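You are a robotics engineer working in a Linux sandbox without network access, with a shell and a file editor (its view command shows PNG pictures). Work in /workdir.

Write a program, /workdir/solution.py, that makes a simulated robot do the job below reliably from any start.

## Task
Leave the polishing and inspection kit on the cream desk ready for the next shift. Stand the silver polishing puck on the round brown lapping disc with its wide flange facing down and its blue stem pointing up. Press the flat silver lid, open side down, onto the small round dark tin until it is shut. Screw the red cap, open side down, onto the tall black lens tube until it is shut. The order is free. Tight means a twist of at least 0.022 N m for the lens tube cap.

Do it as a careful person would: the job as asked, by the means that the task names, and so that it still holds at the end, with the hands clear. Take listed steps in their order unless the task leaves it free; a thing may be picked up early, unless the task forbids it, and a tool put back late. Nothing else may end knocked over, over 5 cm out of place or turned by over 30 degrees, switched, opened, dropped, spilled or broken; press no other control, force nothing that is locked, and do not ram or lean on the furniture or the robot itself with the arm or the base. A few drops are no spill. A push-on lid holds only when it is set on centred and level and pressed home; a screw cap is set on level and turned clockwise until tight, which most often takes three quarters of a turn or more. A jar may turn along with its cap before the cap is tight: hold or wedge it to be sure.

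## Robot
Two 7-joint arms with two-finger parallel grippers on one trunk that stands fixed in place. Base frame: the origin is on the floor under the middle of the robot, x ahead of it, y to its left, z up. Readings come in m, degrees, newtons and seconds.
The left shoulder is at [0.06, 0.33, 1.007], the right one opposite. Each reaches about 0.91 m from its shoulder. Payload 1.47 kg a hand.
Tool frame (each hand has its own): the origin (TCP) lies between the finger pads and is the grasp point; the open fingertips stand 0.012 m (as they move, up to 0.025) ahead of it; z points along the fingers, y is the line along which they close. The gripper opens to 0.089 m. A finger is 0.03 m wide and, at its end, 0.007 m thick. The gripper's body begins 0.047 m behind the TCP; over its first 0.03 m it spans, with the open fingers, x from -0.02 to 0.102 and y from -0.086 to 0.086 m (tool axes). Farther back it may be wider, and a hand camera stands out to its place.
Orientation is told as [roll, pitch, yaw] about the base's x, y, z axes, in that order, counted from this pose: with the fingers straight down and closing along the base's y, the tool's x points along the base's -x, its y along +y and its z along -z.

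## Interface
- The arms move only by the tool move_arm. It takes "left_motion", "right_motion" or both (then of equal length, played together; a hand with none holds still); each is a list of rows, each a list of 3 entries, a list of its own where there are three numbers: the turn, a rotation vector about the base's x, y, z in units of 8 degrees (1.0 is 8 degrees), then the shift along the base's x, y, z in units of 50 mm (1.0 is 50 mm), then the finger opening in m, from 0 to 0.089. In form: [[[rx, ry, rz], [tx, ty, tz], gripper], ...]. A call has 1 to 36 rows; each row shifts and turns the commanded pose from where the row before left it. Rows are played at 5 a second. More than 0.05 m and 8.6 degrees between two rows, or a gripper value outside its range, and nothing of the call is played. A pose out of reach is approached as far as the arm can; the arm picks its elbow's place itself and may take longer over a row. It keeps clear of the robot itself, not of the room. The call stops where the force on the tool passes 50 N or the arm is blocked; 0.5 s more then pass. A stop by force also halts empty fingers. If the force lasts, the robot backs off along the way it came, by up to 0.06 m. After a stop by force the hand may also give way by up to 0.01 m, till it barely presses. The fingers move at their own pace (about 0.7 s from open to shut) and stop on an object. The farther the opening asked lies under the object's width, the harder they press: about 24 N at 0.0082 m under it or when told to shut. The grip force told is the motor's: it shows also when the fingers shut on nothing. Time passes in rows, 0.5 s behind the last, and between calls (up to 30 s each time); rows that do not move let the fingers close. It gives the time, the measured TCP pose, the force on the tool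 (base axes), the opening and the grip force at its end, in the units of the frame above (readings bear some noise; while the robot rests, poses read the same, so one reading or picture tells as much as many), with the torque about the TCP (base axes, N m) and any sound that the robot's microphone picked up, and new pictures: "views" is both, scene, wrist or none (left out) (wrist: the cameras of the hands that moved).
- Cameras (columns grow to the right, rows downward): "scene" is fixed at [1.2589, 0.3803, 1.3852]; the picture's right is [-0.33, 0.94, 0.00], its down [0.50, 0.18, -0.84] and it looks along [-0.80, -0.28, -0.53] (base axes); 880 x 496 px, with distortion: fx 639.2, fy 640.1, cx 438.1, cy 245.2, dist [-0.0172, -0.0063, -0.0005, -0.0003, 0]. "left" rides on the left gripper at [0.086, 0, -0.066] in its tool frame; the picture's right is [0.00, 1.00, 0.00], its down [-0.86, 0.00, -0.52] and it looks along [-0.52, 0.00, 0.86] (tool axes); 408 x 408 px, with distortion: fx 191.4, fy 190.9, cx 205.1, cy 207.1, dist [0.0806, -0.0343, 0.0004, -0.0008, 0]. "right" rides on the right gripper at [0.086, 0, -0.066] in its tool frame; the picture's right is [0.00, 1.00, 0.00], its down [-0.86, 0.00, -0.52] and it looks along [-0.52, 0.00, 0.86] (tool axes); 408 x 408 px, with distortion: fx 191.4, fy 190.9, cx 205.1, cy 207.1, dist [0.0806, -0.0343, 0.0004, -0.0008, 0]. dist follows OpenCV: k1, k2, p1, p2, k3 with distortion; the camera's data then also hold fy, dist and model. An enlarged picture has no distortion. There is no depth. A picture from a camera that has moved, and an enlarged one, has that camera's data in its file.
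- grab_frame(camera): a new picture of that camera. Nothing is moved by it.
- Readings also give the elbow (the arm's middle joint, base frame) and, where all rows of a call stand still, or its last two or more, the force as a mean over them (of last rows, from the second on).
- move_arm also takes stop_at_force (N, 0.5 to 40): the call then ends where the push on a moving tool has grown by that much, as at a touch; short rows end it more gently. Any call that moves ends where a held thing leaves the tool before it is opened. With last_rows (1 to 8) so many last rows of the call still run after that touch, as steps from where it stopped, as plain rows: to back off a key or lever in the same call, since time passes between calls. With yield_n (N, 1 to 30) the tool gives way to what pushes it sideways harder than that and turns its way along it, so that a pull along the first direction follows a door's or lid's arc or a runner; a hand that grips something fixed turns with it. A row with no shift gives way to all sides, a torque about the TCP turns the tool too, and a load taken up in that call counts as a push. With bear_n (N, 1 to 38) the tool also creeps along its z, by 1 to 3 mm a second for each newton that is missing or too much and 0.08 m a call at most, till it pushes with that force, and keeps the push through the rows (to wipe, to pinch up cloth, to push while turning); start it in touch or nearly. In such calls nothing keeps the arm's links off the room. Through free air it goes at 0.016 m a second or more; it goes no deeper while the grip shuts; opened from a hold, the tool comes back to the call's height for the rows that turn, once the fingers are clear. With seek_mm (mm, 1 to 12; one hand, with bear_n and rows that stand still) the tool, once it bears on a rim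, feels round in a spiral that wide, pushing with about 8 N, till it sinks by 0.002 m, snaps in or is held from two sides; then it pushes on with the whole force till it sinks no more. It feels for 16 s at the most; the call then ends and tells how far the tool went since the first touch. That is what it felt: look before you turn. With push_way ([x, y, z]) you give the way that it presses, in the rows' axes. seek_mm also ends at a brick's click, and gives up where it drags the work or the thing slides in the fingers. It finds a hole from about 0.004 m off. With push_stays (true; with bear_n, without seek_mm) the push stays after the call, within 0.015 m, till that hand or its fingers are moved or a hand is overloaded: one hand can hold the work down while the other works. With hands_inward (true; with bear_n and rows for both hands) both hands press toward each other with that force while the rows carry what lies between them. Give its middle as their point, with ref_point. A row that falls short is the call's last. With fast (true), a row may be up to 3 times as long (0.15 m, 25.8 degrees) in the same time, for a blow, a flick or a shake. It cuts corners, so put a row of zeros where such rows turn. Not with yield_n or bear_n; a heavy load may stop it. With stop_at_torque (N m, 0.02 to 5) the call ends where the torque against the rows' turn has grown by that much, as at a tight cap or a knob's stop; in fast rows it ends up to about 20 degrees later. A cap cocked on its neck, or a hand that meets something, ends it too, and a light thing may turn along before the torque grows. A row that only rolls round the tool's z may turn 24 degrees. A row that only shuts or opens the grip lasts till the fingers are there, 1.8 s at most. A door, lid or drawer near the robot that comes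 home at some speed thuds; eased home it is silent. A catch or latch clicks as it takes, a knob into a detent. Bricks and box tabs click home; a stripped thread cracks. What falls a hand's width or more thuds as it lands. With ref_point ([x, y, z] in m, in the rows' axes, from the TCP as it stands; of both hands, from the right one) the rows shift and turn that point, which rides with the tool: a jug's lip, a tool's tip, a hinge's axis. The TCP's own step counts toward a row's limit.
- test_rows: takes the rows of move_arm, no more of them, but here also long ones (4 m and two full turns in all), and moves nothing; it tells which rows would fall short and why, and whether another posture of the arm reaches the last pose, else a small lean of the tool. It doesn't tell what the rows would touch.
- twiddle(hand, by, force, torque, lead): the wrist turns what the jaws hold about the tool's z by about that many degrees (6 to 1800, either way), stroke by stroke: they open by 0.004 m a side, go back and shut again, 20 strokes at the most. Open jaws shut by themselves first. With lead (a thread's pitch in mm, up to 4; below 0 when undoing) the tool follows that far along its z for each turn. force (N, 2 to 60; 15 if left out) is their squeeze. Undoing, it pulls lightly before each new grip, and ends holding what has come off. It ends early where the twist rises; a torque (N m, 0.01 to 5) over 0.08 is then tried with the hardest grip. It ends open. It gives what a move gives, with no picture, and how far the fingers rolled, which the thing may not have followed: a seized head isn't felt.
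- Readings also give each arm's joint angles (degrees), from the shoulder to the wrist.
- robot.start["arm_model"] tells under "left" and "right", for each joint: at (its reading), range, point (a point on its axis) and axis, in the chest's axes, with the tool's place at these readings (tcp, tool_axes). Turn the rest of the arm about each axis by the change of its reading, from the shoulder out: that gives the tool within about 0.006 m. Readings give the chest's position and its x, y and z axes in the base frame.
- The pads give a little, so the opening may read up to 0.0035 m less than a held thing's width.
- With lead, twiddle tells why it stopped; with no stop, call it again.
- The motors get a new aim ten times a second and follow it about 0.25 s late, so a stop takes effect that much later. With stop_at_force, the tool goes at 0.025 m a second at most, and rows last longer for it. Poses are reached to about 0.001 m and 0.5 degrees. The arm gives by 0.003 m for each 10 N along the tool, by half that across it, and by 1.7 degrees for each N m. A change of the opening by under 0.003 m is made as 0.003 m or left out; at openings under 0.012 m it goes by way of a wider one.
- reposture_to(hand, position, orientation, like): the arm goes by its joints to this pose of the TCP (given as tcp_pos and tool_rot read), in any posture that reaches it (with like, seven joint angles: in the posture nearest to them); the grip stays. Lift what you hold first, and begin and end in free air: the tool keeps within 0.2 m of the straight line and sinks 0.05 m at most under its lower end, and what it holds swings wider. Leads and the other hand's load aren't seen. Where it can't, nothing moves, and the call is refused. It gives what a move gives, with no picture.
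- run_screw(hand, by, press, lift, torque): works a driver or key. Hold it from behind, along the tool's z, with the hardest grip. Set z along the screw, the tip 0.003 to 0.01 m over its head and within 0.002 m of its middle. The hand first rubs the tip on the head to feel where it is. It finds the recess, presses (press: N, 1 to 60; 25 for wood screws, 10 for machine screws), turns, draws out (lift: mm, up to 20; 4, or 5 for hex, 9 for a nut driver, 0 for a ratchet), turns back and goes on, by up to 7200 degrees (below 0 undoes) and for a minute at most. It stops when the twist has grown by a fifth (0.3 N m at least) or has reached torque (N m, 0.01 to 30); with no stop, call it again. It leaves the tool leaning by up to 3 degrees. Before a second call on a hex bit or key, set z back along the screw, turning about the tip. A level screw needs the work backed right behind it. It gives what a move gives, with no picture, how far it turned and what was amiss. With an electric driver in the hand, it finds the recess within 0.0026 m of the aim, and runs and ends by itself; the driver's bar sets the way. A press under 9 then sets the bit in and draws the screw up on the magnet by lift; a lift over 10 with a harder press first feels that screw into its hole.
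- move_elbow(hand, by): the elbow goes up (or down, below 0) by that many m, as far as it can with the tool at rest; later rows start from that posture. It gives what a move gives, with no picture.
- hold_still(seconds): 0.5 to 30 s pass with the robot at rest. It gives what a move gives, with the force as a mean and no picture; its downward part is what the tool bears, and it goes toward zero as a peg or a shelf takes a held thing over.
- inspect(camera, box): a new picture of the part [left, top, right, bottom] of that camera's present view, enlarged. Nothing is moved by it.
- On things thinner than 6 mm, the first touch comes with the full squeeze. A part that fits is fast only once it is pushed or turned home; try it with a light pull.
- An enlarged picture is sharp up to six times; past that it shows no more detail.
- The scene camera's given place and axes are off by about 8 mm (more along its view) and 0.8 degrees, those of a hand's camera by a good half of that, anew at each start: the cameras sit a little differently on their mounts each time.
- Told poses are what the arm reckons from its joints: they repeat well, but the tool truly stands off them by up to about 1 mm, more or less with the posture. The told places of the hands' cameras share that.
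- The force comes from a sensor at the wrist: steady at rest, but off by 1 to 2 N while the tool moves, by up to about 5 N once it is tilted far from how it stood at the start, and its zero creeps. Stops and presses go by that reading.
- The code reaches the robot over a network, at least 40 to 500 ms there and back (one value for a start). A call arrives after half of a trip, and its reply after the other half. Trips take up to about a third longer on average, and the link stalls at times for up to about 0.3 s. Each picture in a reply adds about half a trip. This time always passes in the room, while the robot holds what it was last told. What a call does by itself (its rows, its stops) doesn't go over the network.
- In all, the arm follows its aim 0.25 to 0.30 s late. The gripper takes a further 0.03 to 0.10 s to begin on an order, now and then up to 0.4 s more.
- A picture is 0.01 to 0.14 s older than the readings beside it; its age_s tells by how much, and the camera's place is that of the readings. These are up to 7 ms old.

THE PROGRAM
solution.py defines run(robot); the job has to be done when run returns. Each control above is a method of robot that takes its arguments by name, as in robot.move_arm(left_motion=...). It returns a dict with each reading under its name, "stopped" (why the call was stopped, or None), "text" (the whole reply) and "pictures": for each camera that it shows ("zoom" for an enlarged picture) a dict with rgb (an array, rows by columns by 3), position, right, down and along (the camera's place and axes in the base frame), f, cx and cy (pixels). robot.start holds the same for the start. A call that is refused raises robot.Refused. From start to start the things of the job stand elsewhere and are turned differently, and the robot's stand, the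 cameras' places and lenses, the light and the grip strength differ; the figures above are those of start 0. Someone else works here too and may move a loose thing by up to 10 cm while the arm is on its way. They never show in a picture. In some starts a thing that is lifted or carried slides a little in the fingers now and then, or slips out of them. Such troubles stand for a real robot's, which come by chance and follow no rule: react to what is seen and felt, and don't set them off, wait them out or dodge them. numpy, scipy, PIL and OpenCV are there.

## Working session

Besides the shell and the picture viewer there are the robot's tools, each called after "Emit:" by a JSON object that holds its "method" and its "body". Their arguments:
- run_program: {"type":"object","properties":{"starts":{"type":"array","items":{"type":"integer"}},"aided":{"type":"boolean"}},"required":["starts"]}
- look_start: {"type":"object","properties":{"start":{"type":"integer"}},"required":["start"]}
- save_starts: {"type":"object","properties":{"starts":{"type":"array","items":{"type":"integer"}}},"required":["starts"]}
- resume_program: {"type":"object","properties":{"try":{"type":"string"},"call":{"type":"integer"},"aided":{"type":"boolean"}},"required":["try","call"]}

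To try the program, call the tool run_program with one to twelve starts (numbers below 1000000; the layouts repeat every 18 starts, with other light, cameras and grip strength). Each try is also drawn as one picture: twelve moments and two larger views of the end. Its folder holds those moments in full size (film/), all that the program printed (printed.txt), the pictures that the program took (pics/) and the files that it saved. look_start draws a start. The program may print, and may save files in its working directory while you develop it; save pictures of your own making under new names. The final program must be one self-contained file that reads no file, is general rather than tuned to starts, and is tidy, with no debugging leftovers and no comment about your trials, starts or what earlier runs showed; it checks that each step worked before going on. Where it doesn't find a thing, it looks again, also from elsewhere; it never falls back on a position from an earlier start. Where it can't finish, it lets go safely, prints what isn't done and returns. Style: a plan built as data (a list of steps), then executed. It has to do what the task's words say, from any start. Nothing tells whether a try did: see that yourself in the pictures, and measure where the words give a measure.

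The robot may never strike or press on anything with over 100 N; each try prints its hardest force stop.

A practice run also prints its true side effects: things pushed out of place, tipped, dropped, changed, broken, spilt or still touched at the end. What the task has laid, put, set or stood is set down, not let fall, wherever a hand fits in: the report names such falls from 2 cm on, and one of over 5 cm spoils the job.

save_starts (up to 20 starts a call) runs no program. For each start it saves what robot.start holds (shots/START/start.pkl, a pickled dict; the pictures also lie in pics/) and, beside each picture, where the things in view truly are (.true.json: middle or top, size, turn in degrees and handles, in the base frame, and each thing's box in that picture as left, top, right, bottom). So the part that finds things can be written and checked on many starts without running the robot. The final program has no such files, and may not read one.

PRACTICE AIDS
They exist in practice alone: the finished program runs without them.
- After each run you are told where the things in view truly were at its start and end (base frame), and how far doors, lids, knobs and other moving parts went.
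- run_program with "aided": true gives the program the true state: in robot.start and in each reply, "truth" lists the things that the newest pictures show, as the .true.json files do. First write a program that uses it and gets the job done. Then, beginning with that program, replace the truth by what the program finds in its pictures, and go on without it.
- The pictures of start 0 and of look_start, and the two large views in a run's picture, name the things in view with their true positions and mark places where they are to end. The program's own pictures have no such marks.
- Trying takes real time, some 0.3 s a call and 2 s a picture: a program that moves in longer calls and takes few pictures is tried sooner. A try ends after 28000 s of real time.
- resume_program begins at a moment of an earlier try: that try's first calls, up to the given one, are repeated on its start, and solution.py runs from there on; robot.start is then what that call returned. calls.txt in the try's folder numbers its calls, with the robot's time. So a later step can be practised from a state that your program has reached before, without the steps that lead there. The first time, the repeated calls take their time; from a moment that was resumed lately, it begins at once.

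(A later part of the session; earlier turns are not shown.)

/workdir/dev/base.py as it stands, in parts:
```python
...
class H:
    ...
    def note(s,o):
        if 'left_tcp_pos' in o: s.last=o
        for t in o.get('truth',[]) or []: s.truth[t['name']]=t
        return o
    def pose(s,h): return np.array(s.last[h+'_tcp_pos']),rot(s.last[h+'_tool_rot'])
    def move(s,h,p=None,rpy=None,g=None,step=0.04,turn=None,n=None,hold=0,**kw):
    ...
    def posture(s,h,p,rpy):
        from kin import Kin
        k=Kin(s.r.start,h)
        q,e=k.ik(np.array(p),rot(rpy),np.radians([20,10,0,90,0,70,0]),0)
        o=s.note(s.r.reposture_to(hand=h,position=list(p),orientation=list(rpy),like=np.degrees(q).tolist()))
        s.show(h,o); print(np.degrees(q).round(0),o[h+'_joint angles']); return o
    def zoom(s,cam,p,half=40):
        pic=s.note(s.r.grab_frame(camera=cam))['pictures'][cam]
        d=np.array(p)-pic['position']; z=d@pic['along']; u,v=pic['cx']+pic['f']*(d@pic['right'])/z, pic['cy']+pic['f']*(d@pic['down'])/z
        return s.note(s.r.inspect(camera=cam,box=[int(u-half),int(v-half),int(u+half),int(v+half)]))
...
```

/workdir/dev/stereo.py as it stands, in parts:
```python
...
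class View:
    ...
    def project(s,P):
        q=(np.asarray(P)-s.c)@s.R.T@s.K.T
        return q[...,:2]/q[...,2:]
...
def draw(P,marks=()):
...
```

Emit:
{"method": "run_program", "body": {"starts": [8]}}

```text
start 8: the program crashed; ended at 0 s after 1 calls; force stops 0; side effects: none; picture: runs/010_start8/film.png
truly, at the start (base frame, m): polishing puck middle [0.781, 0.188, 0.771], turned 65.0 degrees; lapping disc middle [0.655, 0.137, 0.752], turned 109.0 degrees; gel tin middle [0.679, -0.192, 0.758], turned 111.0 degrees; extra long lens tube middle [0.563, -0.364, 0.8], turned -42.0 degrees; lens tube cap middle [0.57, -0.252, 0.756], turned -90.0 degrees; parts box middle [0.672, -0.464, 0.8], turned -96.0 degrees; lens case middle [0.655, -0.343, 0.761], turned -90.0 degrees; mounted lens middle [0.6, 0.503, 0.756], turned -90.0 degrees; stereo microscope power button middle [0.633, 0.433, 0.778], slid to -0.0 (shut 0.0, open 0.002); spare lamp supply current dial middle [0.444, 0.863, 0.848], turned to 0.0 degrees (shut 0.0, open 180.0); microscope head middle [0.762, 0.363, 1.02], slid to 0.0238 (shut 0.0, open 0.024); microscope zoom knob middle [0.786, 0.41, 1.01], turned to 0.0 degrees (shut 0.0, open 120.0); spare amplifier middle [0.62, 0.89, 1.03], turned -108.0 degrees; gel tin lid middle [0.58, -0.072, 0.752], turned -90.0 degrees
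truly, at the end (base frame, m): polishing puck middle [0.781, 0.188, 0.771], turned 65.0 degrees; lapping disc middle [0.655, 0.137, 0.752], turned 109.0 degrees; gel tin middle [0.679, -0.192, 0.758], turned 111.0 degrees; extra long lens tube middle [0.563, -0.364, 0.8], turned -42.0 degrees; lens tube cap middle [0.57, -0.252, 0.756], turned -90.0 degrees; parts box middle [0.672, -0.464, 0.8], turned -96.0 degrees; lens case middle [0.655, -0.343, 0.761], turned -90.0 degrees; mounted lens middle [0.6, 0.503, 0.756], turned -90.0 degrees; stereo microscope power button middle [0.633, 0.433, 0.778], slid to -0.0 (shut 0.0, open 0.002); spare lamp supply current dial middle [0.444, 0.863, 0.848], turned to 0.0 degrees (shut 0.0, open 180.0); microscope head middle [0.762, 0.363, 1.02], slid to 0.0238 (shut 0.0, open 0.024); microscope zoom knob middle [0.786, 0.41, 1.01], turned to 0.0 degrees (shut 0.0, open 120.0); spare amplifier middle [0.62, 0.89, 1.03], turned -108.0 degrees; gel tin lid middle [0.58, -0.072, 0.752], turned -90.0 degrees
truly, parts that move: stereo microscope power button slides from 0 (shut) to 2 (open) mm: -0 at the start, -0 to -0 on the way, -0 at the end; spare lamp supply current dial turns from 0 (shut) to 180 (open) degrees: 0 at the start, 0 to 0 on the way, 0 at the end; microscope head slides from 0 (shut) to 24 (open) mm: 23.8 at the start, 23.8 to 23.8 on the way, 23.8 at the end; microscope zoom knob turns from 0 (shut) to 120 (open) degrees: 0 at the start, 0 to 0 on the way, 0 at the end
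Traceback (most recent call last):
  File "solution.py", line 18, in run
    h.posture(a,p,rpy); h.move(a,g=g,hold=4)
    ~~~~~~~~~^^^^^^^^^
  File "/workdir/dev/base.py", line 35, in posture
    o=s.note(s.r.reposture_to(hand=h,position=list(p),orientation=list(rpy),like=np.degrees(q).tolist()))
             ~~~~~~~~~~~~~~~~^^^^^^^^^^^^^^^^^^^^^^^^^^^^^^^^^^^^^^^^^^^^^^^^^^^^^^^^^^^^^^^^^^^^^^^^^^^
Refused: it found no way there; nothing moved
```

```bash
cd /workdir; cp $(ls -d runs/* | tail -1)/grip.png /tmp/g.png
```

```text
cp: cannot stat 'runs/010_start8/grip.png': No such file or directory
```

View /tmp/g.png

```text
The path /tmp/g.png does not exist. Please provide a valid path.
```

```bash
cd /workdir; cat > solution.py <<'E'
import sys; sys.path.insert(0,'/workdir/dev')
from base import *
from stereo import View
import cv2
def run(robot):
    h=H(robot); a='right'
    h.move('left',[0.40,0.4,1.15],g=0.089)
    h.posture('left',[0.42,0.27,1.12],[0,-55,-90])
    p=np.array([0.42,-0.15,1.0])
    ims=[]
    for name,yaw,g in(('x',180,0.06),('y',90,0.06),('y',90,0.089),('y',90,0.0)):
        h.posture(a,p,[0,0,yaw]); h.move(a,g=g,hold=4)
        v=View(robot.grab_frame(camera='left')['pictures']['left'])
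        P,R=h.pose(a)
        u,w=v.project(P-0.13*R[:,2])
        v=View(robot.inspect(camera='left',box=[int(u-85),max(0,int(w-85)),int(u+85),int(w+85)])['pictures']['zoom'])
        ax=R[:,0] if name=='x' else R[:,1]
        A,B=np.meshgrid(np.arange(-0.13,0.13,0.0006),np.arange(-0.32,0.05,0.0006))
        uv=v.project(P+A[...,None]*ax+B[...,None]*R[:,2]).astype(np.float32)
        im=cv2.remap(v.rgb,uv,None,cv2.INTER_LINEAR)
        im=(255*(im/255)**0.6).astype(np.uint8)
        for t in range(-120,121,20):
            c=int((t/1000+0.13)/0.0006); im[::4,c]=(0,255,255); cv2.putText(im,str(t),(c-10,610),0,0.3,(255,255,0))
        for t in range(-300,41,20):
            c=int((t/1000+0.32)/0.0006); im[c,::4]=(0,255,255); cv2.putText(im,str(t),(0,c),0,0.35,(255,255,0))
        ims.append(im)
    cv2.imwrite('grip.png',np.hstack(ims)[...,::-1])
E
```

```text
(no output)
```

Emit:
{"method": "run_program", "body": {"starts": [2]}}

```text
start 2: the program ran to its end; ended at 24 s after 18 calls; force stops 0; side effects: none; picture: runs/011_start2/film.png
truly, at the start (base frame, m): polishing puck middle [0.849, -0.042, 0.771], turned -38.0 degrees; lapping disc middle [0.702, 0.092, 0.752], turned 6.0 degrees; gel tin middle [0.652, -0.096, 0.758], turned 34.0 degrees; extra long lens tube middle [0.598, -0.381, 0.8], turned 85.0 degrees; lens tube cap middle [0.691, -0.4, 0.756], turned -90.0 degrees; gel tin lid middle [0.701, -0.22, 0.752], turned -90.0 degrees
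truly, at the end (base frame, m): polishing puck middle [0.849, -0.042, 0.771], turned -38.0 degrees; lapping disc middle [0.702, 0.092, 0.752], turned 6.0 degrees; gel tin middle [0.652, -0.096, 0.758], turned 34.0 degrees; extra long lens tube middle [0.598, -0.381, 0.8], turned 85.0 degrees; gel tin lid middle [0.701, -0.22, 0.752], turned -90.0 degrees; microscope head middle [0.812, 0.313, 1.02], slid to 0.0238 (shut 0.0, open 0.024); lens tube cap middle [0.691, -0.4, 0.756], turned -90.0 degrees
truly, parts that move: microscope head slides from 0 (shut) to 24 (open) mm: 23.8 at the start, 23.8 to 23.8 on the way, 23.8 at the end; stereo microscope power button slides from 0 (shut) to 2 (open) mm: -0 at the start, -0 to -0 on the way, -0 at the end
l 2.6 [0.4003, 0.3996, 1.1502] [-0.2, 0.0, -0.1] F [0.1, -0.1, 0.2] T [0.0, 0.01, 0.0] gap 0.0887 0.1 j7 -175.5  []
l 8.1 [0.4202, 0.2696, 1.1195] [-0.3, -55.0, -89.8] F [0.7, -0.9, -1.6] T [-0.1, 0.04, -0.08] gap 0.0887 0.0 j7 64.7  []
[-23. -17.  -0. 122.  50.  99.  64.] [-20.1, -16.6, -2.3, 121.8, 49.3, 98.7, 64.7]
r 11.4 [0.4206, -0.1497, 1.0001] [0.1, 0.0, 179.9] F [0.0, -0.1, -0.4] T [0.02, 0.01, 0.0] gap 0.0887 0.0 j7 26.7  []
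[ 27. -14.   0. 126.   0.  68.  27.] [26.6, -13.8, 0.0, 125.9, -0.1, 68.0, 26.7]
r 13.4 [0.4205, -0.1498, 1.0002] [0.1, 0.0, 179.9] F [0.1, -0.2, -0.4] T [0.02, 0.01, 0.0] gap 0.06 0.0 j7 26.7  []
r 16.2 [0.42, -0.1499, 1.0001] [0.0, -0.1, 89.9] F [-0.2, 0.0, -0.1] T [-0.01, -0.03, 0.0] gap 0.06 0.1 j7 116.1  []
[ 27. -14.   0. 126.   0.  68. 117.] [23.7, -14.0, 2.6, 126.1, 0.8, 67.9, 116.1]
r 17.8 [0.42, -0.15, 1.0001] [0.0, -0.1, 90.0] F [-0.2, 0.0, -0.2] T [0.0, -0.03, 0.0] gap 0.06 0.0 j7 116.0  []
r 18.8 [0.42, -0.15, 1.0001] [0.0, -0.1, 89.9] F [0.0, 0.0, -0.2] T [0.0, 0.0, 0.0] gap 0.06 0.0 j7 116.0  []
[ 27. -14.   0. 126.   0.  68. 117.] [23.7, -14.0, 2.6, 126.1, 0.7, 67.9, 116.0]
r 20.8 [0.42, -0.15, 1.0001] [0.0, -0.1, 90.0] F [0.0, 0.0, -0.3] T [0.01, 0.0, 0.0] gap 0.0887 0.0 j7 116.0  []
r 21.8 [0.42, -0.15, 1.0001] [0.0, -0.1, 90.0] F [-0.1, 0.0, -0.3] T [0.0, -0.01, 0.0] gap 0.0887 0.1 j7 116.0  []
[ 27. -14.   0. 126.   0.  68. 117.] [23.7, -14.0, 2.6, 126.1, 0.7, 67.9, 116.0]
r 24.0 [0.42, -0.15, 1.0001] [0.0, -0.1, 90.0] F [-0.1, -0.1, -0.2] T [0.01, -0.01, 0.0] gap 0.0 22.9 j7 116.0  []
```

```bash
cd /workdir; cp $(ls -d runs/* | tail -1)/grip.png /tmp/g.png
```

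```text
(no output)
```

View /tmp/g.png

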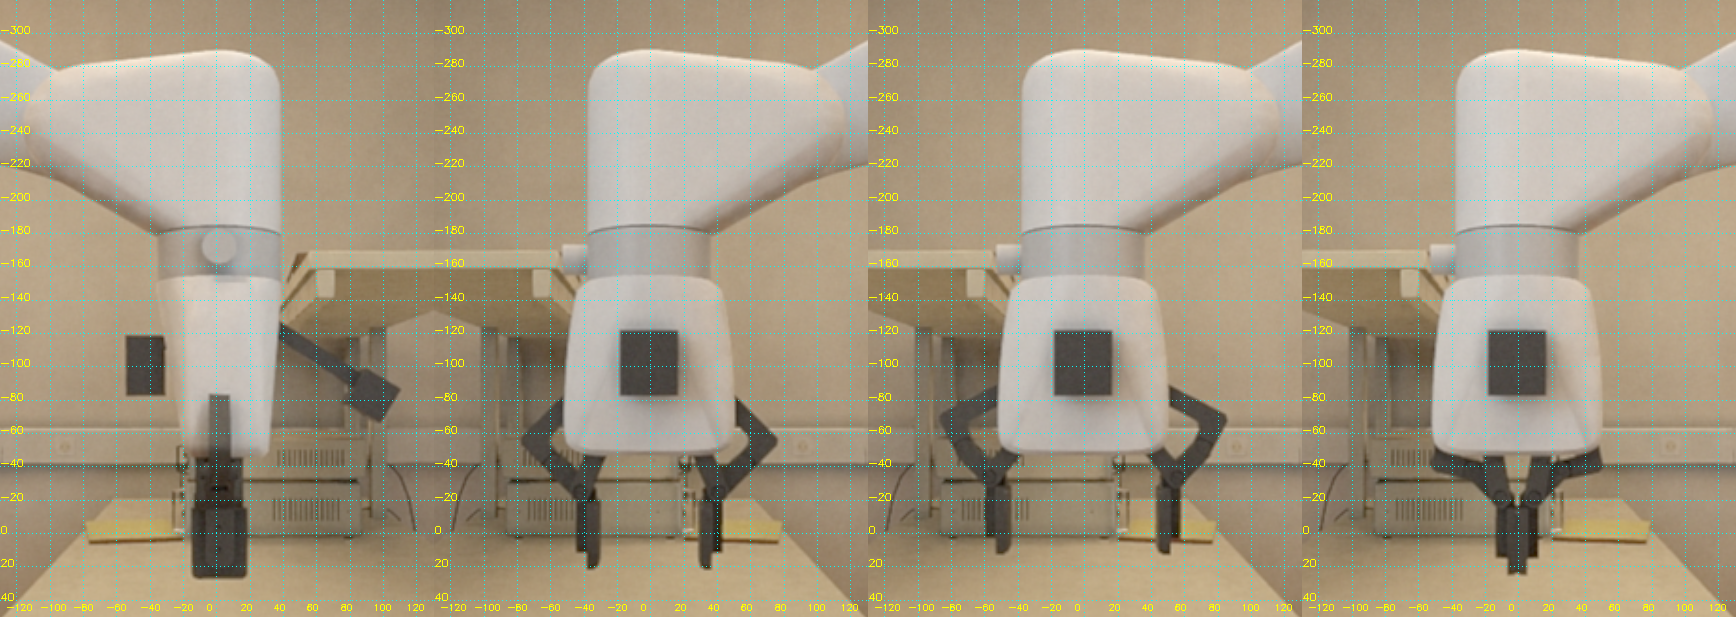

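```bash
cd /workdir
cat > solution.py <<'E'
import sys; sys.path.insert(0,'/workdir/dev')
from base import *
import io, contextlib
def run(robot):
  with contextlib.redirect_stdout(io.StringIO()):
    h=H(robot)
    for a,s in(('left',1),('right',-1)):
        p,_=h.pose(a)
        h.move(a,[min(p[0],0.45),p[1],1.12])
        h.move(a,[0.42,s*0.36,1.17],g=0.0)
    h.posture('left',[0.43,0.50,1.19],[0,48,180])
    h.posture('right',[0.43,-0.04,1.19],[0,48,180])
    V=[]
    for k in range(8):
        x=0.43 if k%2==0 else 0.49
        P={'left':np.array([x,0.50-0.07*k,1.19]),'right':np.array([x,-0.04-0.07*k,1.19])}
        rows={a+'_motion':[[[0,0,0],list((P[a]-h.pose(a)[0])/3/0.05),0.0]]*3+[[[0,0,0],[0,0,0],0.0]]*2 for a in P}
        o=h.note(robot.move_arm(**rows,views='wrist'))
        for a in P:
            V.append((a,o['pictures'][a],{k:v for k,v in o.items() if k.startswith(a)}))
    pickle.dump(V,open('survey.pkl','wb'))
E
```

```text
(no output)
```

Emit:
{"method": "run_program", "body": {"starts": [14,3,7,9,10,6]}}

```text
start 14: the program ran to its end; ended at 30 s after 14 calls; force stops 0; side effects: none; picture: runs/012_start14/film.png
truly, at the start (base frame, m): polishing puck middle [0.586, 0.3, 0.771], turned -7.0 degrees; lapping disc middle [0.675, 0.165, 0.752], turned 123.0 degrees; gel tin middle [0.545, 0.062, 0.758], turned -104.0 degrees; extra long lens tube middle [0.729, -0.329, 0.8], turned -145.0 degrees; lens case middle [0.655, -0.33, 0.761], turned -90.0 degrees; parts box middle [0.672, -0.451, 0.8], turned -96.0 degrees; lens tube cap middle [0.57, -0.239, 0.756], turned -90.0 degrees; gel tin lid middle [0.58, -0.059, 0.752], turned -90.0 degrees; hex driver middle [0.868, -0.425, 0.761], turned -95.0 degrees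; microscope head middle [0.762, 0.363, 1.02], slid to 0.0238 (shut 0.0, open 0.024); parts box middle [0.76, -0.039, 0.775], turned -90.0 degrees; photodetector middle [0.861, -0.576, 0.792], turned -93.0 degrees
truly, at the end (base frame, m): polishing puck middle [0.586, 0.3, 0.771], turned -7.0 degrees; lapping disc middle [0.675, 0.165, 0.752], turned 123.0 degrees; gel tin middle [0.545, 0.062, 0.758], turned -104.0 degrees; extra long lens tube middle [0.729, -0.329, 0.8], turned -145.0 degrees; parts box middle [0.672, -0.451, 0.8], turned -96.0 degrees
truly, parts that move: microscope head slides from 0 (shut) to 24 (open) mm: 23.8 at the start, 23.8 to 23.8 on the way, 23.8 at the end; microscope zoom knob turns from 0 (shut) to 120 (open) degrees: 0 at the start, 0 to 0 on the way, 0 at the end; stereo microscope power button slides from 0 (shut) to 2 (open) mm: -0 at the start, -0 to -0 on the way, -0 at the end

start 3: the program ran to its end; ended at 30 s after 14 calls; force stops 0; side effects: none; picture: runs/012_start3/film.png
truly, at the start (base frame, m): polishing puck middle [0.844, 0.125, 0.771], turned 77.0 degrees; lapping disc middle [0.653, 0.105, 0.752], turned -77.0 degrees; gel tin middle [0.641, -0.021, 0.758], turned 30.0 degrees; extra long lens tube middle [0.682, -0.524, 0.8], turned 70.0 degrees; mounted lens middle [0.6, 0.453, 0.756], turned -90.0 degrees; stereo microscope power button middle [0.633, 0.383, 0.778], slid to -0.0 (shut 0.0, open 0.002); spare amplifier middle [0.62, 0.84, 1.03], turned -108.0 degrees; microscope zoom knob middle [0.786, 0.36, 1.01], turned to 0.0 degrees (shut 0.0, open 120.0); spare lamp supply middle [0.62, 0.84, 0.85], turned -108.0 degrees; microscope head middle [0.762,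 0.313, 1.02], slid to 0.0238 (shut 0.0, open 0.024); gel tin lid middle [0.53, -0.22, 0.752], turned -90.0 degrees; lens tube cap middle [0.52, -0.4, 0.756], turned -90.0 degrees; stereo microscope middle [0.766, 0.313, 0.916], turned -90.0 degrees; microscope focus knob middle [0.866, 0.275, 0.9], turned to 297.5 degrees (shut 0.0, open 300.0)
truly, at the end (base frame, m): polishing puck middle [0.844, 0.125, 0.771], turned 77.0 degrees; lapping disc middle [0.653, 0.105, 0.752], turned -77.0 degrees; gel tin middle [0.641, -0.021, 0.758], turned 30.0 degrees; extra long lens tube middle [0.682, -0.524, 0.8], turned 70.0 degrees; parts box middle [0.622, -0.612, 0.8], turned -96.0 degrees; microscope head middle [0.762, 0.313, 1.02], slid to 0.0238 (shut 0.0, open 0.024); lens case middle [0.605, -0.491, 0.761], turned -90.0 degrees
truly, parts that move: stereo microscope power button slides from 0 (shut) to 2 (open) mm: -0 at the start, -0 to -0 on the way, -0 at the end; microscope zoom knob turns from 0 (shut) to 120 (open) degrees: 0 at the start, 0 to 0 on the way, 0 at the end; microscope head slides from 0 (shut) to 24 (open) mm: 23.8 at the start, 23.8 to 23.8 on the way, 23.8 at the end; microscope focus knob turns from 0 (shut) to 300 (open) degrees: 297.5 at the start, 297.5 to 297.5 on the way, 297.5 at the end

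start 7: the program ran to its end; ended at 28 s after 14 calls; force stops 0; side effects: none; picture: runs/012_start7/film.png
truly, at the start (base frame, m): polishing puck middle [0.553, 0.066, 0.771], turned -107.0 degrees; lapping disc middle [0.68, 0.154, 0.752], turned 154.0 degrees; gel tin middle [0.646, -0.031, 0.758], turned -56.0 degrees; extra long lens tube middle [0.542, -0.047, 0.8], turned 70.0 degrees; lens tube cap middle [0.57, -0.27, 0.756], turned -90.0 degrees; lens case middle [0.655, -0.361, 0.761], turned -90.0 degrees; parts box middle [0.672, -0.481, 0.8], turned -96.0 degrees; gel tin lid middle [0.58, -0.09, 0.752], turned -90.0 degrees; microscope head middle [0.762, 0.363, 1.02], slid to 0.0238 (shut 0.0, open 0.024); parts box middle [0.76, -0.07, 0.775], turned -90.0 degrees; stereo microscope power button middle [0.633, 0.433, 0.778], slid to -0.0 (shut 0.0, open 0.002); hex driver middle [0.868, -0.426, 0.761], turned -95.0 degrees
truly, at the end (base frame, m): polishing puck middle [0.553, 0.066, 0.771], turned -107.0 degrees; lapping disc middle [0.68, 0.154, 0.752], turned 154.0 degrees; gel tin middle [0.646, -0.031, 0.758], turned -56.0 degrees; extra long lens tube middle [0.542, -0.047, 0.8], turned 70.0 degrees; parts box middle [0.672, -0.481, 0.8], turned -96.0 degrees
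truly, parts that move: microscope head slides from 0 (shut) to 24 (open) mm: 23.8 at the start, 23.8 to 23.8 on the way, 23.8 at the end; stereo microscope power button slides from 0 (shut) to 2 (open) mm: -0 at the start, -0 to -0 on the way, -0 at the end; microscope zoom knob turns from 0 (shut) to 120 (open) degrees: 0 at the start, 0 to 0 on the way, 0 at the end

start 9: the program ran to its end; ended at 30 s after 14 calls; force stops 0; side effects: none; picture: runs/012_start9/film.png
truly, at the start (base frame, m): polishing puck middle [0.618, 0.178, 0.771], turned -87.0 degrees; lapping disc middle [0.547, 0.27, 0.752], turned -84.0 degrees; gel tin middle [0.583, 0.118, 0.758], turned 99.0 degrees; extra long lens tube middle [0.63, -0.147, 0.8], turned -19.0 degrees; gel tin lid middle [0.58, -0.133, 0.752], turned -90.0 degrees; lens tube cap middle [0.57, -0.313, 0.756], turned -90.0 degrees; microscope head middle [0.762, 0.363, 1.02], slid to 0.0238 (shut 0.0, open 0.024); parts box middle [0.76, -0.113, 0.775], turned -90.0 degrees; lens case middle [0.655, -0.403, 0.761], turned -90.0 degrees; stereo microscope power button middle [0.633, 0.433, 0.778], slid to -0.0 (shut 0.0, open 0.002)
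truly, at the end (base frame, m): polishing puck middle [0.618, 0.178, 0.771], turned -87.0 degrees; lapping disc middle [0.547, 0.27, 0.752], turned -84.0 degrees; gel tin middle [0.583, 0.118, 0.758], turned 99.0 degrees; extra long lens tube middle [0.63, -0.147, 0.8], turned -19.0 degrees; parts box middle [0.672, -0.524, 0.8], turned -96.0 degrees
truly, parts that move: microscope head slides from 0 (shut) to 24 (open) mm: 23.8 at the start, 23.8 to 23.8 on the way, 23.8 at the end; stereo microscope power button slides from 0 (shut) to 2 (open) mm: -0 at the start, -0 to -0 on the way, -0 at the end; microscope zoom knob turns from 0 (shut) to 120 (open) degrees: 0 at the start, 0 to 0 on the way, 0 at the end

start 10: the program ran to its end; ended at 31 s after 14 calls; force stops 0; side effects: none; picture: runs/012_start10/film.png
truly, at the start (base frame, m): polishing puck middle [0.748, 0.187, 0.771], turned -175.0 degrees; lapping disc middle [0.593, 0.055, 0.752], turned 15.0 degrees; gel tin middle [0.713, -0.176, 0.758], turned 174.0 degrees; extra long lens tube middle [0.563, -0.401, 0.8], turned 78.0 degrees; mounted lens middle [0.6, 0.503, 0.756], turned -90.0 degrees; lens tube cap middle [0.641, -0.35, 0.756], turned -90.0 degrees; stereo microscope power button middle [0.633, 0.433, 0.778], slid to -0.0 (shut 0.0, open 0.002); microscope head middle [0.762, 0.363, 1.02], slid to 0.0238 (shut 0.0, open 0.024); microscope zoom knob middle [0.786, 0.41, 1.01], turned to 0.0 degrees (shut 0.0, open 120.0); gel tin lid middle [0.651, -0.17, 0.752], turned -90.0 degrees; lens case middle [0.726, -0.441, 0.761], turned -90.0 degrees; spare amplifier middle [0.62, 0.89, 1.03], turned -108.0 degrees
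truly, at the end (base frame, m): polishing puck middle [0.748, 0.187, 0.771], turned -175.0 degrees; lapping disc middle [0.593, 0.055, 0.752], turned 15.0 degrees; gel tin middle [0.713, -0.176, 0.758], turned 174.0 degrees; extra long lens tube middle [0.563, -0.401, 0.8], turned 78.0 degrees
truly, parts that move: stereo microscope power button slides from 0 (shut) to 2 (open) mm: -0 at the start, -0 to -0 on the way, -0 at the end; microscope head slides from 0 (shut) to 24 (open) mm: 23.8 at the start, 23.8 to 23.8 on the way, 23.8 at the end; microscope zoom knob turns from 0 (shut) to 120 (open) degrees: 0 at the start, 0 to 0 on the way, 0 at the end

start 6: the program ran to its end; ended at 30 s after 14 calls; force stops 0; side effects: none; picture: runs/012_start6/film.png
truly, at the start (base frame, m): polishing puck middle [0.819, 0.143, 0.771], turned 16.0 degrees; lapping disc middle [0.584, 0.123, 0.752], turned -94.0 degrees; gel tin middle [0.555, -0.117, 0.758], turned 39.0 degrees; extra long lens tube middle [0.642, -0.356, 0.8], turned -52.0 degrees; gel tin lid middle [0.527, -0.17, 0.752], turned -90.0 degrees; lens tube cap middle [0.517, -0.35, 0.756], turned -90.0 degrees; mounted lens middle [0.6, 0.503, 0.756], turned -90.0 degrees; stereo microscope power button middle [0.633, 0.433, 0.778], slid to -0.0 (shut 0.0, open 0.002); microscope head middle [0.762, 0.363, 1.02], slid to 0.0238 (shut 0.0, open 0.024); microscope zoom knob middle [0.786, 0.41, 1.01], turned to 0.0 degrees (shut 0.0, open 120.0); spare lamp supply current dial middle [0.444, 0.863, 0.848], turned to 0.0 degrees (shut 0.0, open 180.0); spare amplifier middle [0.62, 0.89, 1.03], turned -108.0 degrees; lens case middle [0.602, -0.441, 0.761], turned -90.0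 degrees
truly, at the end (base frame, m): polishing puck middle [0.819, 0.143, 0.771], turned 16.0 degrees; lapping disc middle [0.584, 0.123, 0.752], turned -94.0 degrees; gel tin middle [0.555, -0.117, 0.758], turned 39.0 degrees; extra long lens tube middle [0.642, -0.356, 0.8], turned -52.0 degrees; parts box middle [0.619, -0.562, 0.8], turned -96.0 degrees
truly, parts that move: stereo microscope power button slides from 0 (shut) to 2 (open) mm: -0 at the start, -0 to -0 on the way, -0 at the end; microscope head slides from 0 (shut) to 24 (open) mm: 23.8 at the start, 23.8 to 23.8 on the way, 23.8 at the end; microscope zoom knob turns from 0 (shut) to 120 (open) degrees: 0 at the start, 0 to 0 on the way, 0 at the end; spare lamp supply current dial turns from 0 (shut) to 180 (open) degrees: 0 at the start, 0 to 0 on the way, 0 at the end
```

```bash
mkdir -p /workdir/src; cd /workdir; cat > src/10_head.py <<'E'
"""Leaves the polishing and inspection kit ready: puck on the disc, tin shut, lens tube capped.

The hand cameras survey the desk, which gives the places of the six things and a map of what
else stands there. Each step of PLAN then picks a hand and a grip that reach and stay clear,
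measures again from close by before every contact, and checks its own result.
Lengths are in metres and angles in degrees, in the robot's base frame unless said otherwise.
"""
import itertools
from dataclasses import dataclass

import cv2
import numpy as np
from scipy import ndimage
from scipy.optimize import least_squares
from scipy.spatial import cKDTree
from scipy.spatial.transform import Rotation

UP = np.array([0.0, 0.0, 1.0])
TOOL_DOWN = np.diag([-1.0, 1.0, -1.0])
SIDES = {"left": 1, "right": -1}


class Trouble(Exception):
    """Something did not go as expected; the step has to look again and start over."""


@dataclass(frozen=True)
class Shape:
    """A round thing: stacked cylinders (radius, foot, top) and further edges (radius, height)."""
    cylinders: tuple
    rings: tuple = ()

    @property
    def radius(self):
        return max(c[0] for c in self.cylinders)

    @property
    def height(self):
        return max(c[2] for c in self.cylinders)


SHAPES = {
    "puck": Shape(((0.021, 0.0, 0.006), (0.007, 0.006, 0.043))),
    "disc": Shape(((0.06, 0.0, 0.004),)),
    "lid": Shape(((0.0203, 0.0, 0.004),), ((0.0192, 0.005),)),
    "tin": Shape(((0.0203, 0.0, 0.016),), ((0.0165, 0.016),)),
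    "cap": Shape(((0.0174, 0.0, 0.012),)),
    "tube": Shape(((0.0145, 0.0, 0.1),)),
}


def turn(vector):
    """The rotation matrix of a rotation vector given in degrees."""
    return Rotation.from_rotvec(vector, degrees=True).as_matrix()


def tool_axes(roll, pitch, yaw):
    return Rotation.from_euler("xyz", [roll, pitch, yaw], degrees=True).as_matrix() @ TOOL_DOWN


def tip_ahead(gap):
    """How far the fingertips stand ahead of the TCP; they swing on links of 55 mm."""
    return np.sqrt(0.055 ** 2 - (gap / 2 - 0.009) ** 2) - 0.03


def finger_boxes(gap):
    """Fingers, their links and the palm as (low corner, high corner) boxes in the tool frame."""
    tip, half = tip_ahead(gap), gap / 2
    knuckle = np.array([half + 0.014, tip - 0.039])
    corner = np.array([np.interp(gap, [0, 0.06, 0.089], v)
                       for v in ([0.053, 0.078, 0.087], [-0.036, -0.052, -0.064])])
    spans = [(half, half + 0.007, tip - 0.04, tip), (half, half + 0.0135, -0.047, tip - 0.0095)]
    for a, b in itertools.pairwise(np.linspace(knuckle, corner, 5)):
        spans.append((half, b[0], min(-0.047, b[1] - 0.022), a[1]))
    boxes = [((-0.016, y0, z0), (0.016, y1, z1)) for y0, y1, z0, z1 in spans]
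    boxes += [((-0.016, -y1, z0), (0.016, -y0, z1)) for y0, y1, z0, z1 in spans]
    return np.array(boxes + [((-0.023, -0.052, -0.08), (0.031, 0.052, -0.047))])
E
cat > src/20_view.py <<'E'


# ---------------------------------------------------------------------------------- pictures

class View:
    """An undistorted picture with its camera, and a mask of what the hand does not cover."""

    def __init__(self, picture, tcp, axes, gap, mount=None):
        rgb, f = picture["rgb"], picture["f"]
        self.K = np.array([[f, 0, picture["cx"]], [0, picture.get("fy", f), picture["cy"]], [0, 0, 1.0]])
        free = np.full(rgb.shape[:2], 255, np.uint8)
        if "dist" in picture:
            rgb, free = (cv2.undistort(a, self.K, np.array(picture["dist"], float)) for a in (rgb, free))
        self.log = np.log(rgb.astype(np.float32) + 20)
        u, _, vt = np.linalg.svd([picture["right"], picture["down"], picture["along"]])
        self.R, self.origin = u @ vt, np.array(picture["position"], float)
        if mount is not None:
            self.origin = self.origin + self.R.T @ mount[:3]
            self.R = turn(mount[3:]).T @ self.R
        self.tcp, self.axes = tcp, axes
        margin = 0.005 if mount is None else 0.0012
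        for low, high in finger_boxes(gap):
            corners = np.array(list(itertools.product(*zip(low - margin, high + margin))))
            corners = tcp + corners @ axes.T
            corners = corners[(corners - self.origin) @ self.R[2] > 0.005]
            cv2.fillConvexPoly(free, cv2.convexHull(self.project(corners).astype(np.int32)), 0)
        self.free = free == 255

    def project(self, points):
        q = (np.asarray(points) - self.origin) @ (self.K @ self.R).T
        return q[..., :2] / np.maximum(q[..., 2:], 1e-4)

    def plane(self, z):
        """The homography from (x, y) on the level plane at height z into the picture."""
        x0, y0, z0 = self.origin
        return self.K @ self.R @ np.array([[1, 0, -x0], [0, 1, -y0], [0, 0, z - z0]])

    def on_plane(self, pixels, z):
        rays = np.c_[pixels, np.ones(len(pixels))] @ np.linalg.inv(self.K @ self.R).T
        return self.origin + rays * ((z - self.origin[2]) / rays[:, 2])[:, None]


def edge_cloud(views):
    """The edges in pictures from one moving camera, as points in space (a sweep of level planes)."""
    features = []
    for view in views:
        log = cv2.GaussianBlur(view.log, (0, 0), 0.8)
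        log = log - np.median(log[:len(log) // 2].reshape(-1, 3), 0)
        grey = log.mean(2)
        feature = np.dstack([grey, 2 * (log[..., 0] - log[..., 2]),
                             cv2.Sobel(grey, -1, 1, 0) / 2, cv2.Sobel(grey, -1, 0, 1) / 2])
        feature[~ndimage.binary_erosion(view.free, iterations=2)] = 9
        features.append(feature)
    eye = np.mean([view.origin[2] for view in views])
    heights = eye - 1 / np.linspace(1 / 0.68, 1 / 0.14, 200)
    patch = np.array(list(itertools.product((-2, 0, 2), repeat=2)))
    clouds = []
    for view, feature in zip(views, features):
        slopes = (feature[..., 2:] * 1000).astype(np.int16)
        edges = cv2.Canny(slopes[..., 0].copy(), slopes[..., 1].copy(), 50, 90, L2gradient=True)
        pixels = np.argwhere((edges > 0) & ndimage.binary_erosion(view.free, iterations=6))[:, ::-1]
        pixels = pixels[(view.on_plane(pixels, heights[0])[:, 0] > 0.38) & (pixels.sum(1) % 2 == 0)]
        patches = pixels[:, None] + patch
        own = feature[patches[..., 1], patches[..., 0]]
        near = np.argsort([np.linalg.norm(v.origin - view.origin) for v in views])[1:5]
        cost = np.zeros((len(heights), len(near), len(pixels)), np.float32)
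        for (k, z), (n, j) in itertools.product(enumerate(heights), enumerate(near)):
            there = cv2.perspectiveTransform(patches.astype(np.float32),
                                             views[j].plane(z) @ np.linalg.inv(view.plane(z)))
            other = cv2.remap(features[j], there, None, cv2.INTER_LINEAR, borderValue=(9, 9, 9, 9))
            cost[k, n] = np.minimum(cv2.absdiff(other, own), 0.5).reshape(len(pixels), -1).mean(1)
        cost = np.sort(cost, 1)[:, :2].mean(1)
        best = cost.argmin(0)
        rival = np.where(abs(np.arange(len(heights))[:, None] - best) > 5, cost, 9).min(0)
        sure = (cost.min(0) < 0.75 * rival) & (best > 0) & (best < len(heights) - 1)
        clouds.append(view.on_plane(pixels[sure], heights[best[sure]]))
    trees = [cKDTree(cloud) for cloud in clouds]
    return np.vstack([cloud[sum(tree.query(cloud)[0] < 0.006 for tree in trees) >= 2] for cloud in clouds])


def desk_height(cloud):
    """The lowest level at which many edges lie."""
    levels = np.arange(cloud[:, 2].min(), cloud[:, 2].max(), 0.001)
    counts = np.array([np.sum(abs(cloud[:, 2] - z) < 0.005) for z in levels])
    return float(levels[counts.argmax()]) - 0.003


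class Plan2D:
    """Top views of the desk, merged from several pictures, in which the things are searched."""
    CELL = 0.002
    CORNER = np.array([0.4, -0.76])
    SIZE = (310, 700)

    def __init__(self, views, desk):
        self.views, self.desk, self.levels = views, desk, {}
        self.cream = []
        for view in views:
            top = self._warp(view, 0.0)[::4, ::4].reshape(-1, 3)
            top = top[~np.isnan(top[:, 0])]
            pale = top[(top[:, 0] - top[:, 2] < 0.9) & (top[:, 0] - top[:, 1] < 0.35)]
            pale = pale if len(pale) else view.log.reshape(-1, 3)
            self.cream.append(np.median(pale[pale[:, 1] >= np.percentile(pale[:, 1], 30)], 0))

    def _warp(self, view, height):
        cells = np.array([[0, self.CELL, self.CORNER[0]], [self.CELL, 0, self.CORNER[1]], [0, 0, 1]])
        matrix = view.plane(self.desk + height) @ cells
        log = np.where(view.free[..., None], view.log, np.nan).astype(np.float32)
        top = cv2.warpPerspective(log, matrix, self.SIZE[::-1], borderValue=(np.nan,) * 3,
                                  flags=cv2.INTER_LINEAR | cv2.WARP_INVERSE_MAP)
        rows, columns = np.ogrid[:self.SIZE[0], :self.SIZE[1]]
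        top[matrix[2, 0] * columns + matrix[2, 1] * rows + matrix[2, 2] < 0.02] = np.nan
        return top

    def colours(self, height):
        """Lightness, redness and blueness against the desk's cream, on a plane above the desk."""
        if height not in self.levels:
            tops = np.sort([self._warp(v, height) - c for v, c in zip(self.views, self.cream)], 0)
            count = (~np.isnan(tops)).sum(0, keepdims=True)
            middle = sum(np.take_along_axis(tops, np.maximum(count - k, 0) // 2, 0)[0] for k in (0, 1)) / 2
            red, green, blue = np.nan_to_num(middle).transpose(2, 0, 1)
            self.levels[height] = ((red + green + blue) / 3, red - green, blue - (red + green) / 2)
        return self.levels[height]

    def _sectors(self, image, inner, outer, count=8):
        """The means of an image over the sectors of a ring round each cell."""
        reach = int(outer / self.CELL) + 1
        x, y = np.mgrid[-reach:reach + 1, -reach:reach + 1] * self.CELL
        ring = (np.hypot(x, y) >= inner) & (np.hypot(x, y) <= outer)
        sector = (np.arctan2(y, x) / (2 * np.pi) * count).round() % count
        kernels = [(ring & (sector == k)).astype(np.float32) for k in range(count)]
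        return np.array([cv2.filter2D(image.astype(np.float32), -1, k / k.sum()) for k in kernels])

    def _spot(self, image, inside, outside, spare=1):
        """By how much a round patch outdoes its surroundings in all but `spare` directions."""
        return np.sort(self._sectors(image, *inside) - self._sectors(image, *outside), 0)[spare]

    def score(self, name):
        """About 1 where the thing stands, about 0 elsewhere."""
        def ramp(value, low, high):
            return np.clip((value - low) / (high - low), 0, 1)

        def core(image, radius):
            return self._sectors(image, 0, radius, 1)[0]

        if name == "cap":
            return self._spot(ramp(self.colours(0.012)[1], 0.5, 0.8), (0.004, 0.014), (0.022, 0.028))
        if name == "disc":
            light, red, blue = self.colours(0.004)
            brown = ramp(red, 0.12, 0.24) * ramp(-red, -0.8, -0.65) * ramp(blue, -0.45, -0.3)
            return self._spot(brown, (0.035, 0.056), (0.064, 0.074), 2)
        if name == "tube":
            dark = [ramp(-self.colours(h)[0], 0.7, 1.1) for h in (0.1, 0.05, 0.004)]
            top = self._spot(dark[0], (0.003, 0.012), (0.019, 0.024), 3)
            return np.minimum.reduce([top, core(dark[1], 0.009), core(dark[2], 0.009)])
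        if name == "tin":
            dark = ramp(-self.colours(0.016)[0], 0.15, 0.7)
            rim = self._spot(dark, (0.016, 0.021), (0.027, 0.033), 3)
            wall = np.sort(self._sectors(dark, 0.016, 0.021), 0)[0]
            return np.minimum(rim, wall) * ramp(-core(self.colours(0.012)[0], 0.007), -0.9, -0.6)
        stem = self._spot(ramp(self.colours(0.04)[2], 0.5, 0.9), (0.001, 0.005), (0.012, 0.017), 2)
        light, red, blue = self.colours(0.005)
        silver = ramp(blue, -0.05, 0.25) * ramp(-red, -0.3, -0.2)
        flat = self._spot(silver, (0.011, 0.018), (0.024, 0.029)) / 0.5
        if name == "puck":
            return np.minimum(stem, ramp(flat, -0.2, 0.4))
        bare = ramp(-core(blue, 0.007), -0.6, -0.45) * ramp(core(light, 0.012), -1.0, -0.8)
        return np.minimum(flat * bare, 1.5)

    def find(self, name, near=None, within=0.0):
        """The likeliest place of a thing's foot and its score."""
        score = cv2.GaussianBlur(self.score(name), (0, 0), 1.0)
        if near is not None:
            cells = self.CORNER + np.indices(self.SIZE).transpose(1, 2, 0) * self.CELL
            score[np.linalg.norm(cells - near[:2], axis=2) > within] = 0
        best = np.unravel_index(score.argmax(), score.shape)
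        patches, _ = ndimage.label(score >= 0.85 * score[best])
        middle = np.argwhere(patches == patches[best]).mean(0)
        return np.append(self.CORNER + middle * self.CELL, self.desk), float(score[best])
E
cat > dev/build.sh <<'E'
cd /workdir; cat src/*.py > ${1:-dev/sol.py}
E
cat > dev/truth.py <<'E'
import json,numpy as np
NAMES={'puck':'polishing puck','disc':'lapping disc','tin':'gel tin','lid':'gel tin lid','tube':'extra long lens tube','cap':'lens tube cap'}
def truth(s):
    T={}
    for c in ['scene','left','right']:
        for t in json.load(open(f'/workdir/shots/{s%18}/pics/000_{c}.true.json'))['things']: T[t['name']]=t
    return {k:np.array(T[n]['centre'][:2]+[0.75]) for k,n in NAMES.items()}
E
cat > dev/tsurvey.py <<'E'
import sys,pickle,time,glob; sys.path.insert(0,'/workdir/dev')
from sol import *; from truth import truth; from stereo import draw
np.set_printoptions(precision=1,suppress=True)
for f in sys.argv[2:]:
    s=int(f.split('start')[1].split('/')[0]); T=truth(s)
    V=pickle.load(open(f,'rb')); out=[]; P=[]
    for h in('left','right'):
        vs=[View(p,np.array(o[a+'_tcp_pos']),tool_axes(*o[a+'_tool_rot']),0.0) for a,p,o in V if a==h]
        t=time.time(); desk=0.75
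        if sys.argv[1]=='c': c=edge_cloud(vs); desk=desk_height(c); P.append(c)
        t1=time.time(); pl=Plan2D(vs,desk); line=f'{s:2d} {h[0]} desk {desk:.3f}'
        for n in T:
            sc=cv2.GaussianBlur(pl.score(n),(0,0),1.0); p,q=pl.find(n,T[n],0.025)
            cells=pl.CORNER+np.indices(pl.SIZE).transpose(1,2,0)*pl.CELL
            sc[np.linalg.norm(cells-T[n][:2],axis=2)<SHAPES[n].radius+0.015]=0
            k=np.unravel_index(sc.argmax(),sc.shape)
            line+=f' | {n} {q:.2f} e{np.linalg.norm((p-T[n])[:2])*1000:.0f} 2nd {sc.max():.2f}'+(f'@{cells[k][0]:.2f},{cells[k][1]:.2f}' if sc.max()>0.2 else '')
        print(line,f'{t1-t:.0f}s {time.time()-t1:.0f}s')
    if P: cv2.imwrite(f'/tmp/cloud{s}.png',draw(np.vstack(P))); np.save(f'/tmp/cloud{s}.npy',np.vstack(P))
E
sh dev/build.sh; python dev/tsurvey.py c runs/012_*/survey.pkl
```

```text
10 l desk 0.757 | puck 0.15 e15 2nd 0.10 | disc 0.99 e14 2nd 0.18 | tin 0.58 e19 2nd 0.61@0.58,-0.46 | lid 0.34 e18 2nd 0.75@0.75,0.20 | tube 0.96 e17 2nd 0.56@0.49,-0.40 | cap 0.94 e20 2nd 0.28@0.81,-0.58 8s 4s
10 r desk 0.765 | puck 0.04 e6 2nd 0.02 | disc 0.98 e7 2nd 0.37@0.40,0.42 | tin 0.36 e4 2nd 0.59@0.90,-0.61 | lid 0.45 e5 2nd 0.82@0.75,0.19 | tube 0.83 e6 2nd 0.63@0.48,0.39 | cap 0.70 e5 2nd 0.38@0.84,-0.60 10s 3s
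14 l desk 0.748 | puck 0.06 e4 2nd 0.16 | disc 0.99 e6 2nd 0.19 | tin 0.39 e6 2nd 0.70@0.87,-0.59 | lid 0.54 e8 2nd 0.70@0.59,0.30 | tube 0.94 e9 2nd 0.59@0.49,-0.41 | cap 0.90 e6 2nd 0.28@0.67,-0.53 9s 3s
14 r desk 0.757 | puck 0.05 e13 2nd 0.05 | disc 0.99 e14 2nd 0.36@0.43,0.43 | tin 0.23 e14 2nd 0.63@0.89,-0.61 | lid 0.63 e13 2nd 0.70@0.57,0.30 | tube 0.94 e14 2nd 0.64@0.46,0.39 | cap 0.70 e12 2nd 0.55@0.74,-0.48 10s 3s
 3 l desk 0.748 | puck 0.17 e4 2nd 0.30@0.97,0.48 | disc 0.99 e4 2nd 0.10 | tin 0.54 e2 2nd 0.67@0.99,0.50 | lid 0.52 e3 2nd 0.40@0.86,0.11 | tube 0.00 e20 2nd 0.57@0.49,-0.41 | cap 0.97 e1 2nd 0.00 8s 4s
 3 r desk 0.740 | puck 0.06 e9 2nd 0.04 | disc 0.99 e6 2nd 0.34@0.40,0.44 | tin 0.31 e7 2nd 0.58@0.89,-0.67 | lid 0.72 e4 2nd 0.73@0.85,0.12 | tube 0.96 e4 2nd 0.66@0.48,0.41 | cap 0.82 e3 2nd 0.38@0.68,-0.68 8s 4s
 6 l desk 0.757 | puck 0.11 e7 2nd 0.13 | disc 0.99 e2 2nd 0.25@0.43,0.64 | tin 0.40 e4 2nd 0.58@0.86,-0.58 | lid 0.62 e2 2nd 0.57@0.99,0.55 | tube 0.95 e4 2nd 0.59@0.49,-0.40 | cap 0.96 e4 2nd 0.53@0.65,-0.53 8s 3s
 6 r desk 0.757 | puck 0.06 e4 2nd 0.05 | disc 0.99 e4 2nd 0.36@0.42,0.43 | tin 0.27 e3 2nd 0.62@0.89,-0.61 | lid 0.74 e4 2nd 0.86@0.82,0.15 | tube 0.96 e6 2nd 0.59@0.47,0.39 | cap 0.76 e5 2nd 0.35@0.68,-0.62 8s 4s
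 7 l desk 0.748 | puck 0.12 e8 2nd 0.16 | disc 0.97 e4 2nd 0.25@0.40,0.64 | tin 0.44 e6 2nd 0.50@0.48,-0.48 | lid 0.42 e4 2nd 0.71@0.71,-0.56 | tube 0.94 e5 2nd 0.55@0.49,-0.41 | cap 0.92 e5 2nd 0.28@0.66,-0.55 10s 4s
 7 r desk 0.757 | puck 0.06 e6 2nd 0.05 | disc 0.99 e7 2nd 0.35@0.43,0.43 | tin 0.49 e6 2nd 0.60@0.90,-0.61 | lid 0.70 e6 2nd 0.79@0.55,0.07 | tube 0.94 e6 2nd 0.64@0.47,0.38 | cap 0.77 e3 2nd 0.62@0.75,-0.52 7s 4s
 9 l desk 0.757 | puck 0.09 e3 2nd 0.17 | disc 0.98 e1 2nd 0.21@0.68,-0.52 | tin 0.35 e3 2nd 0.58@0.87,-0.58 | lid 0.60 e2 2nd 0.84@0.62,0.18 | tube 0.95 e3 2nd 0.58@0.49,-0.40 | cap 0.92 e5 2nd 0.26@0.74,-0.56 7s 4s
 9 r desk 0.757 | puck 0.06 e5 2nd 0.07 | disc 0.95 e3 2nd 0.34@0.45,0.43 | tin 0.34 e5 2nd 0.61@0.90,-0.60 | lid 0.64 e1 2nd 0.84@0.62,0.18 | tube 0.96 e2 2nd 0.64@0.47,0.39 | cap 0.74 e5 2nd 0.48@0.75,-0.56 9s 4s
```

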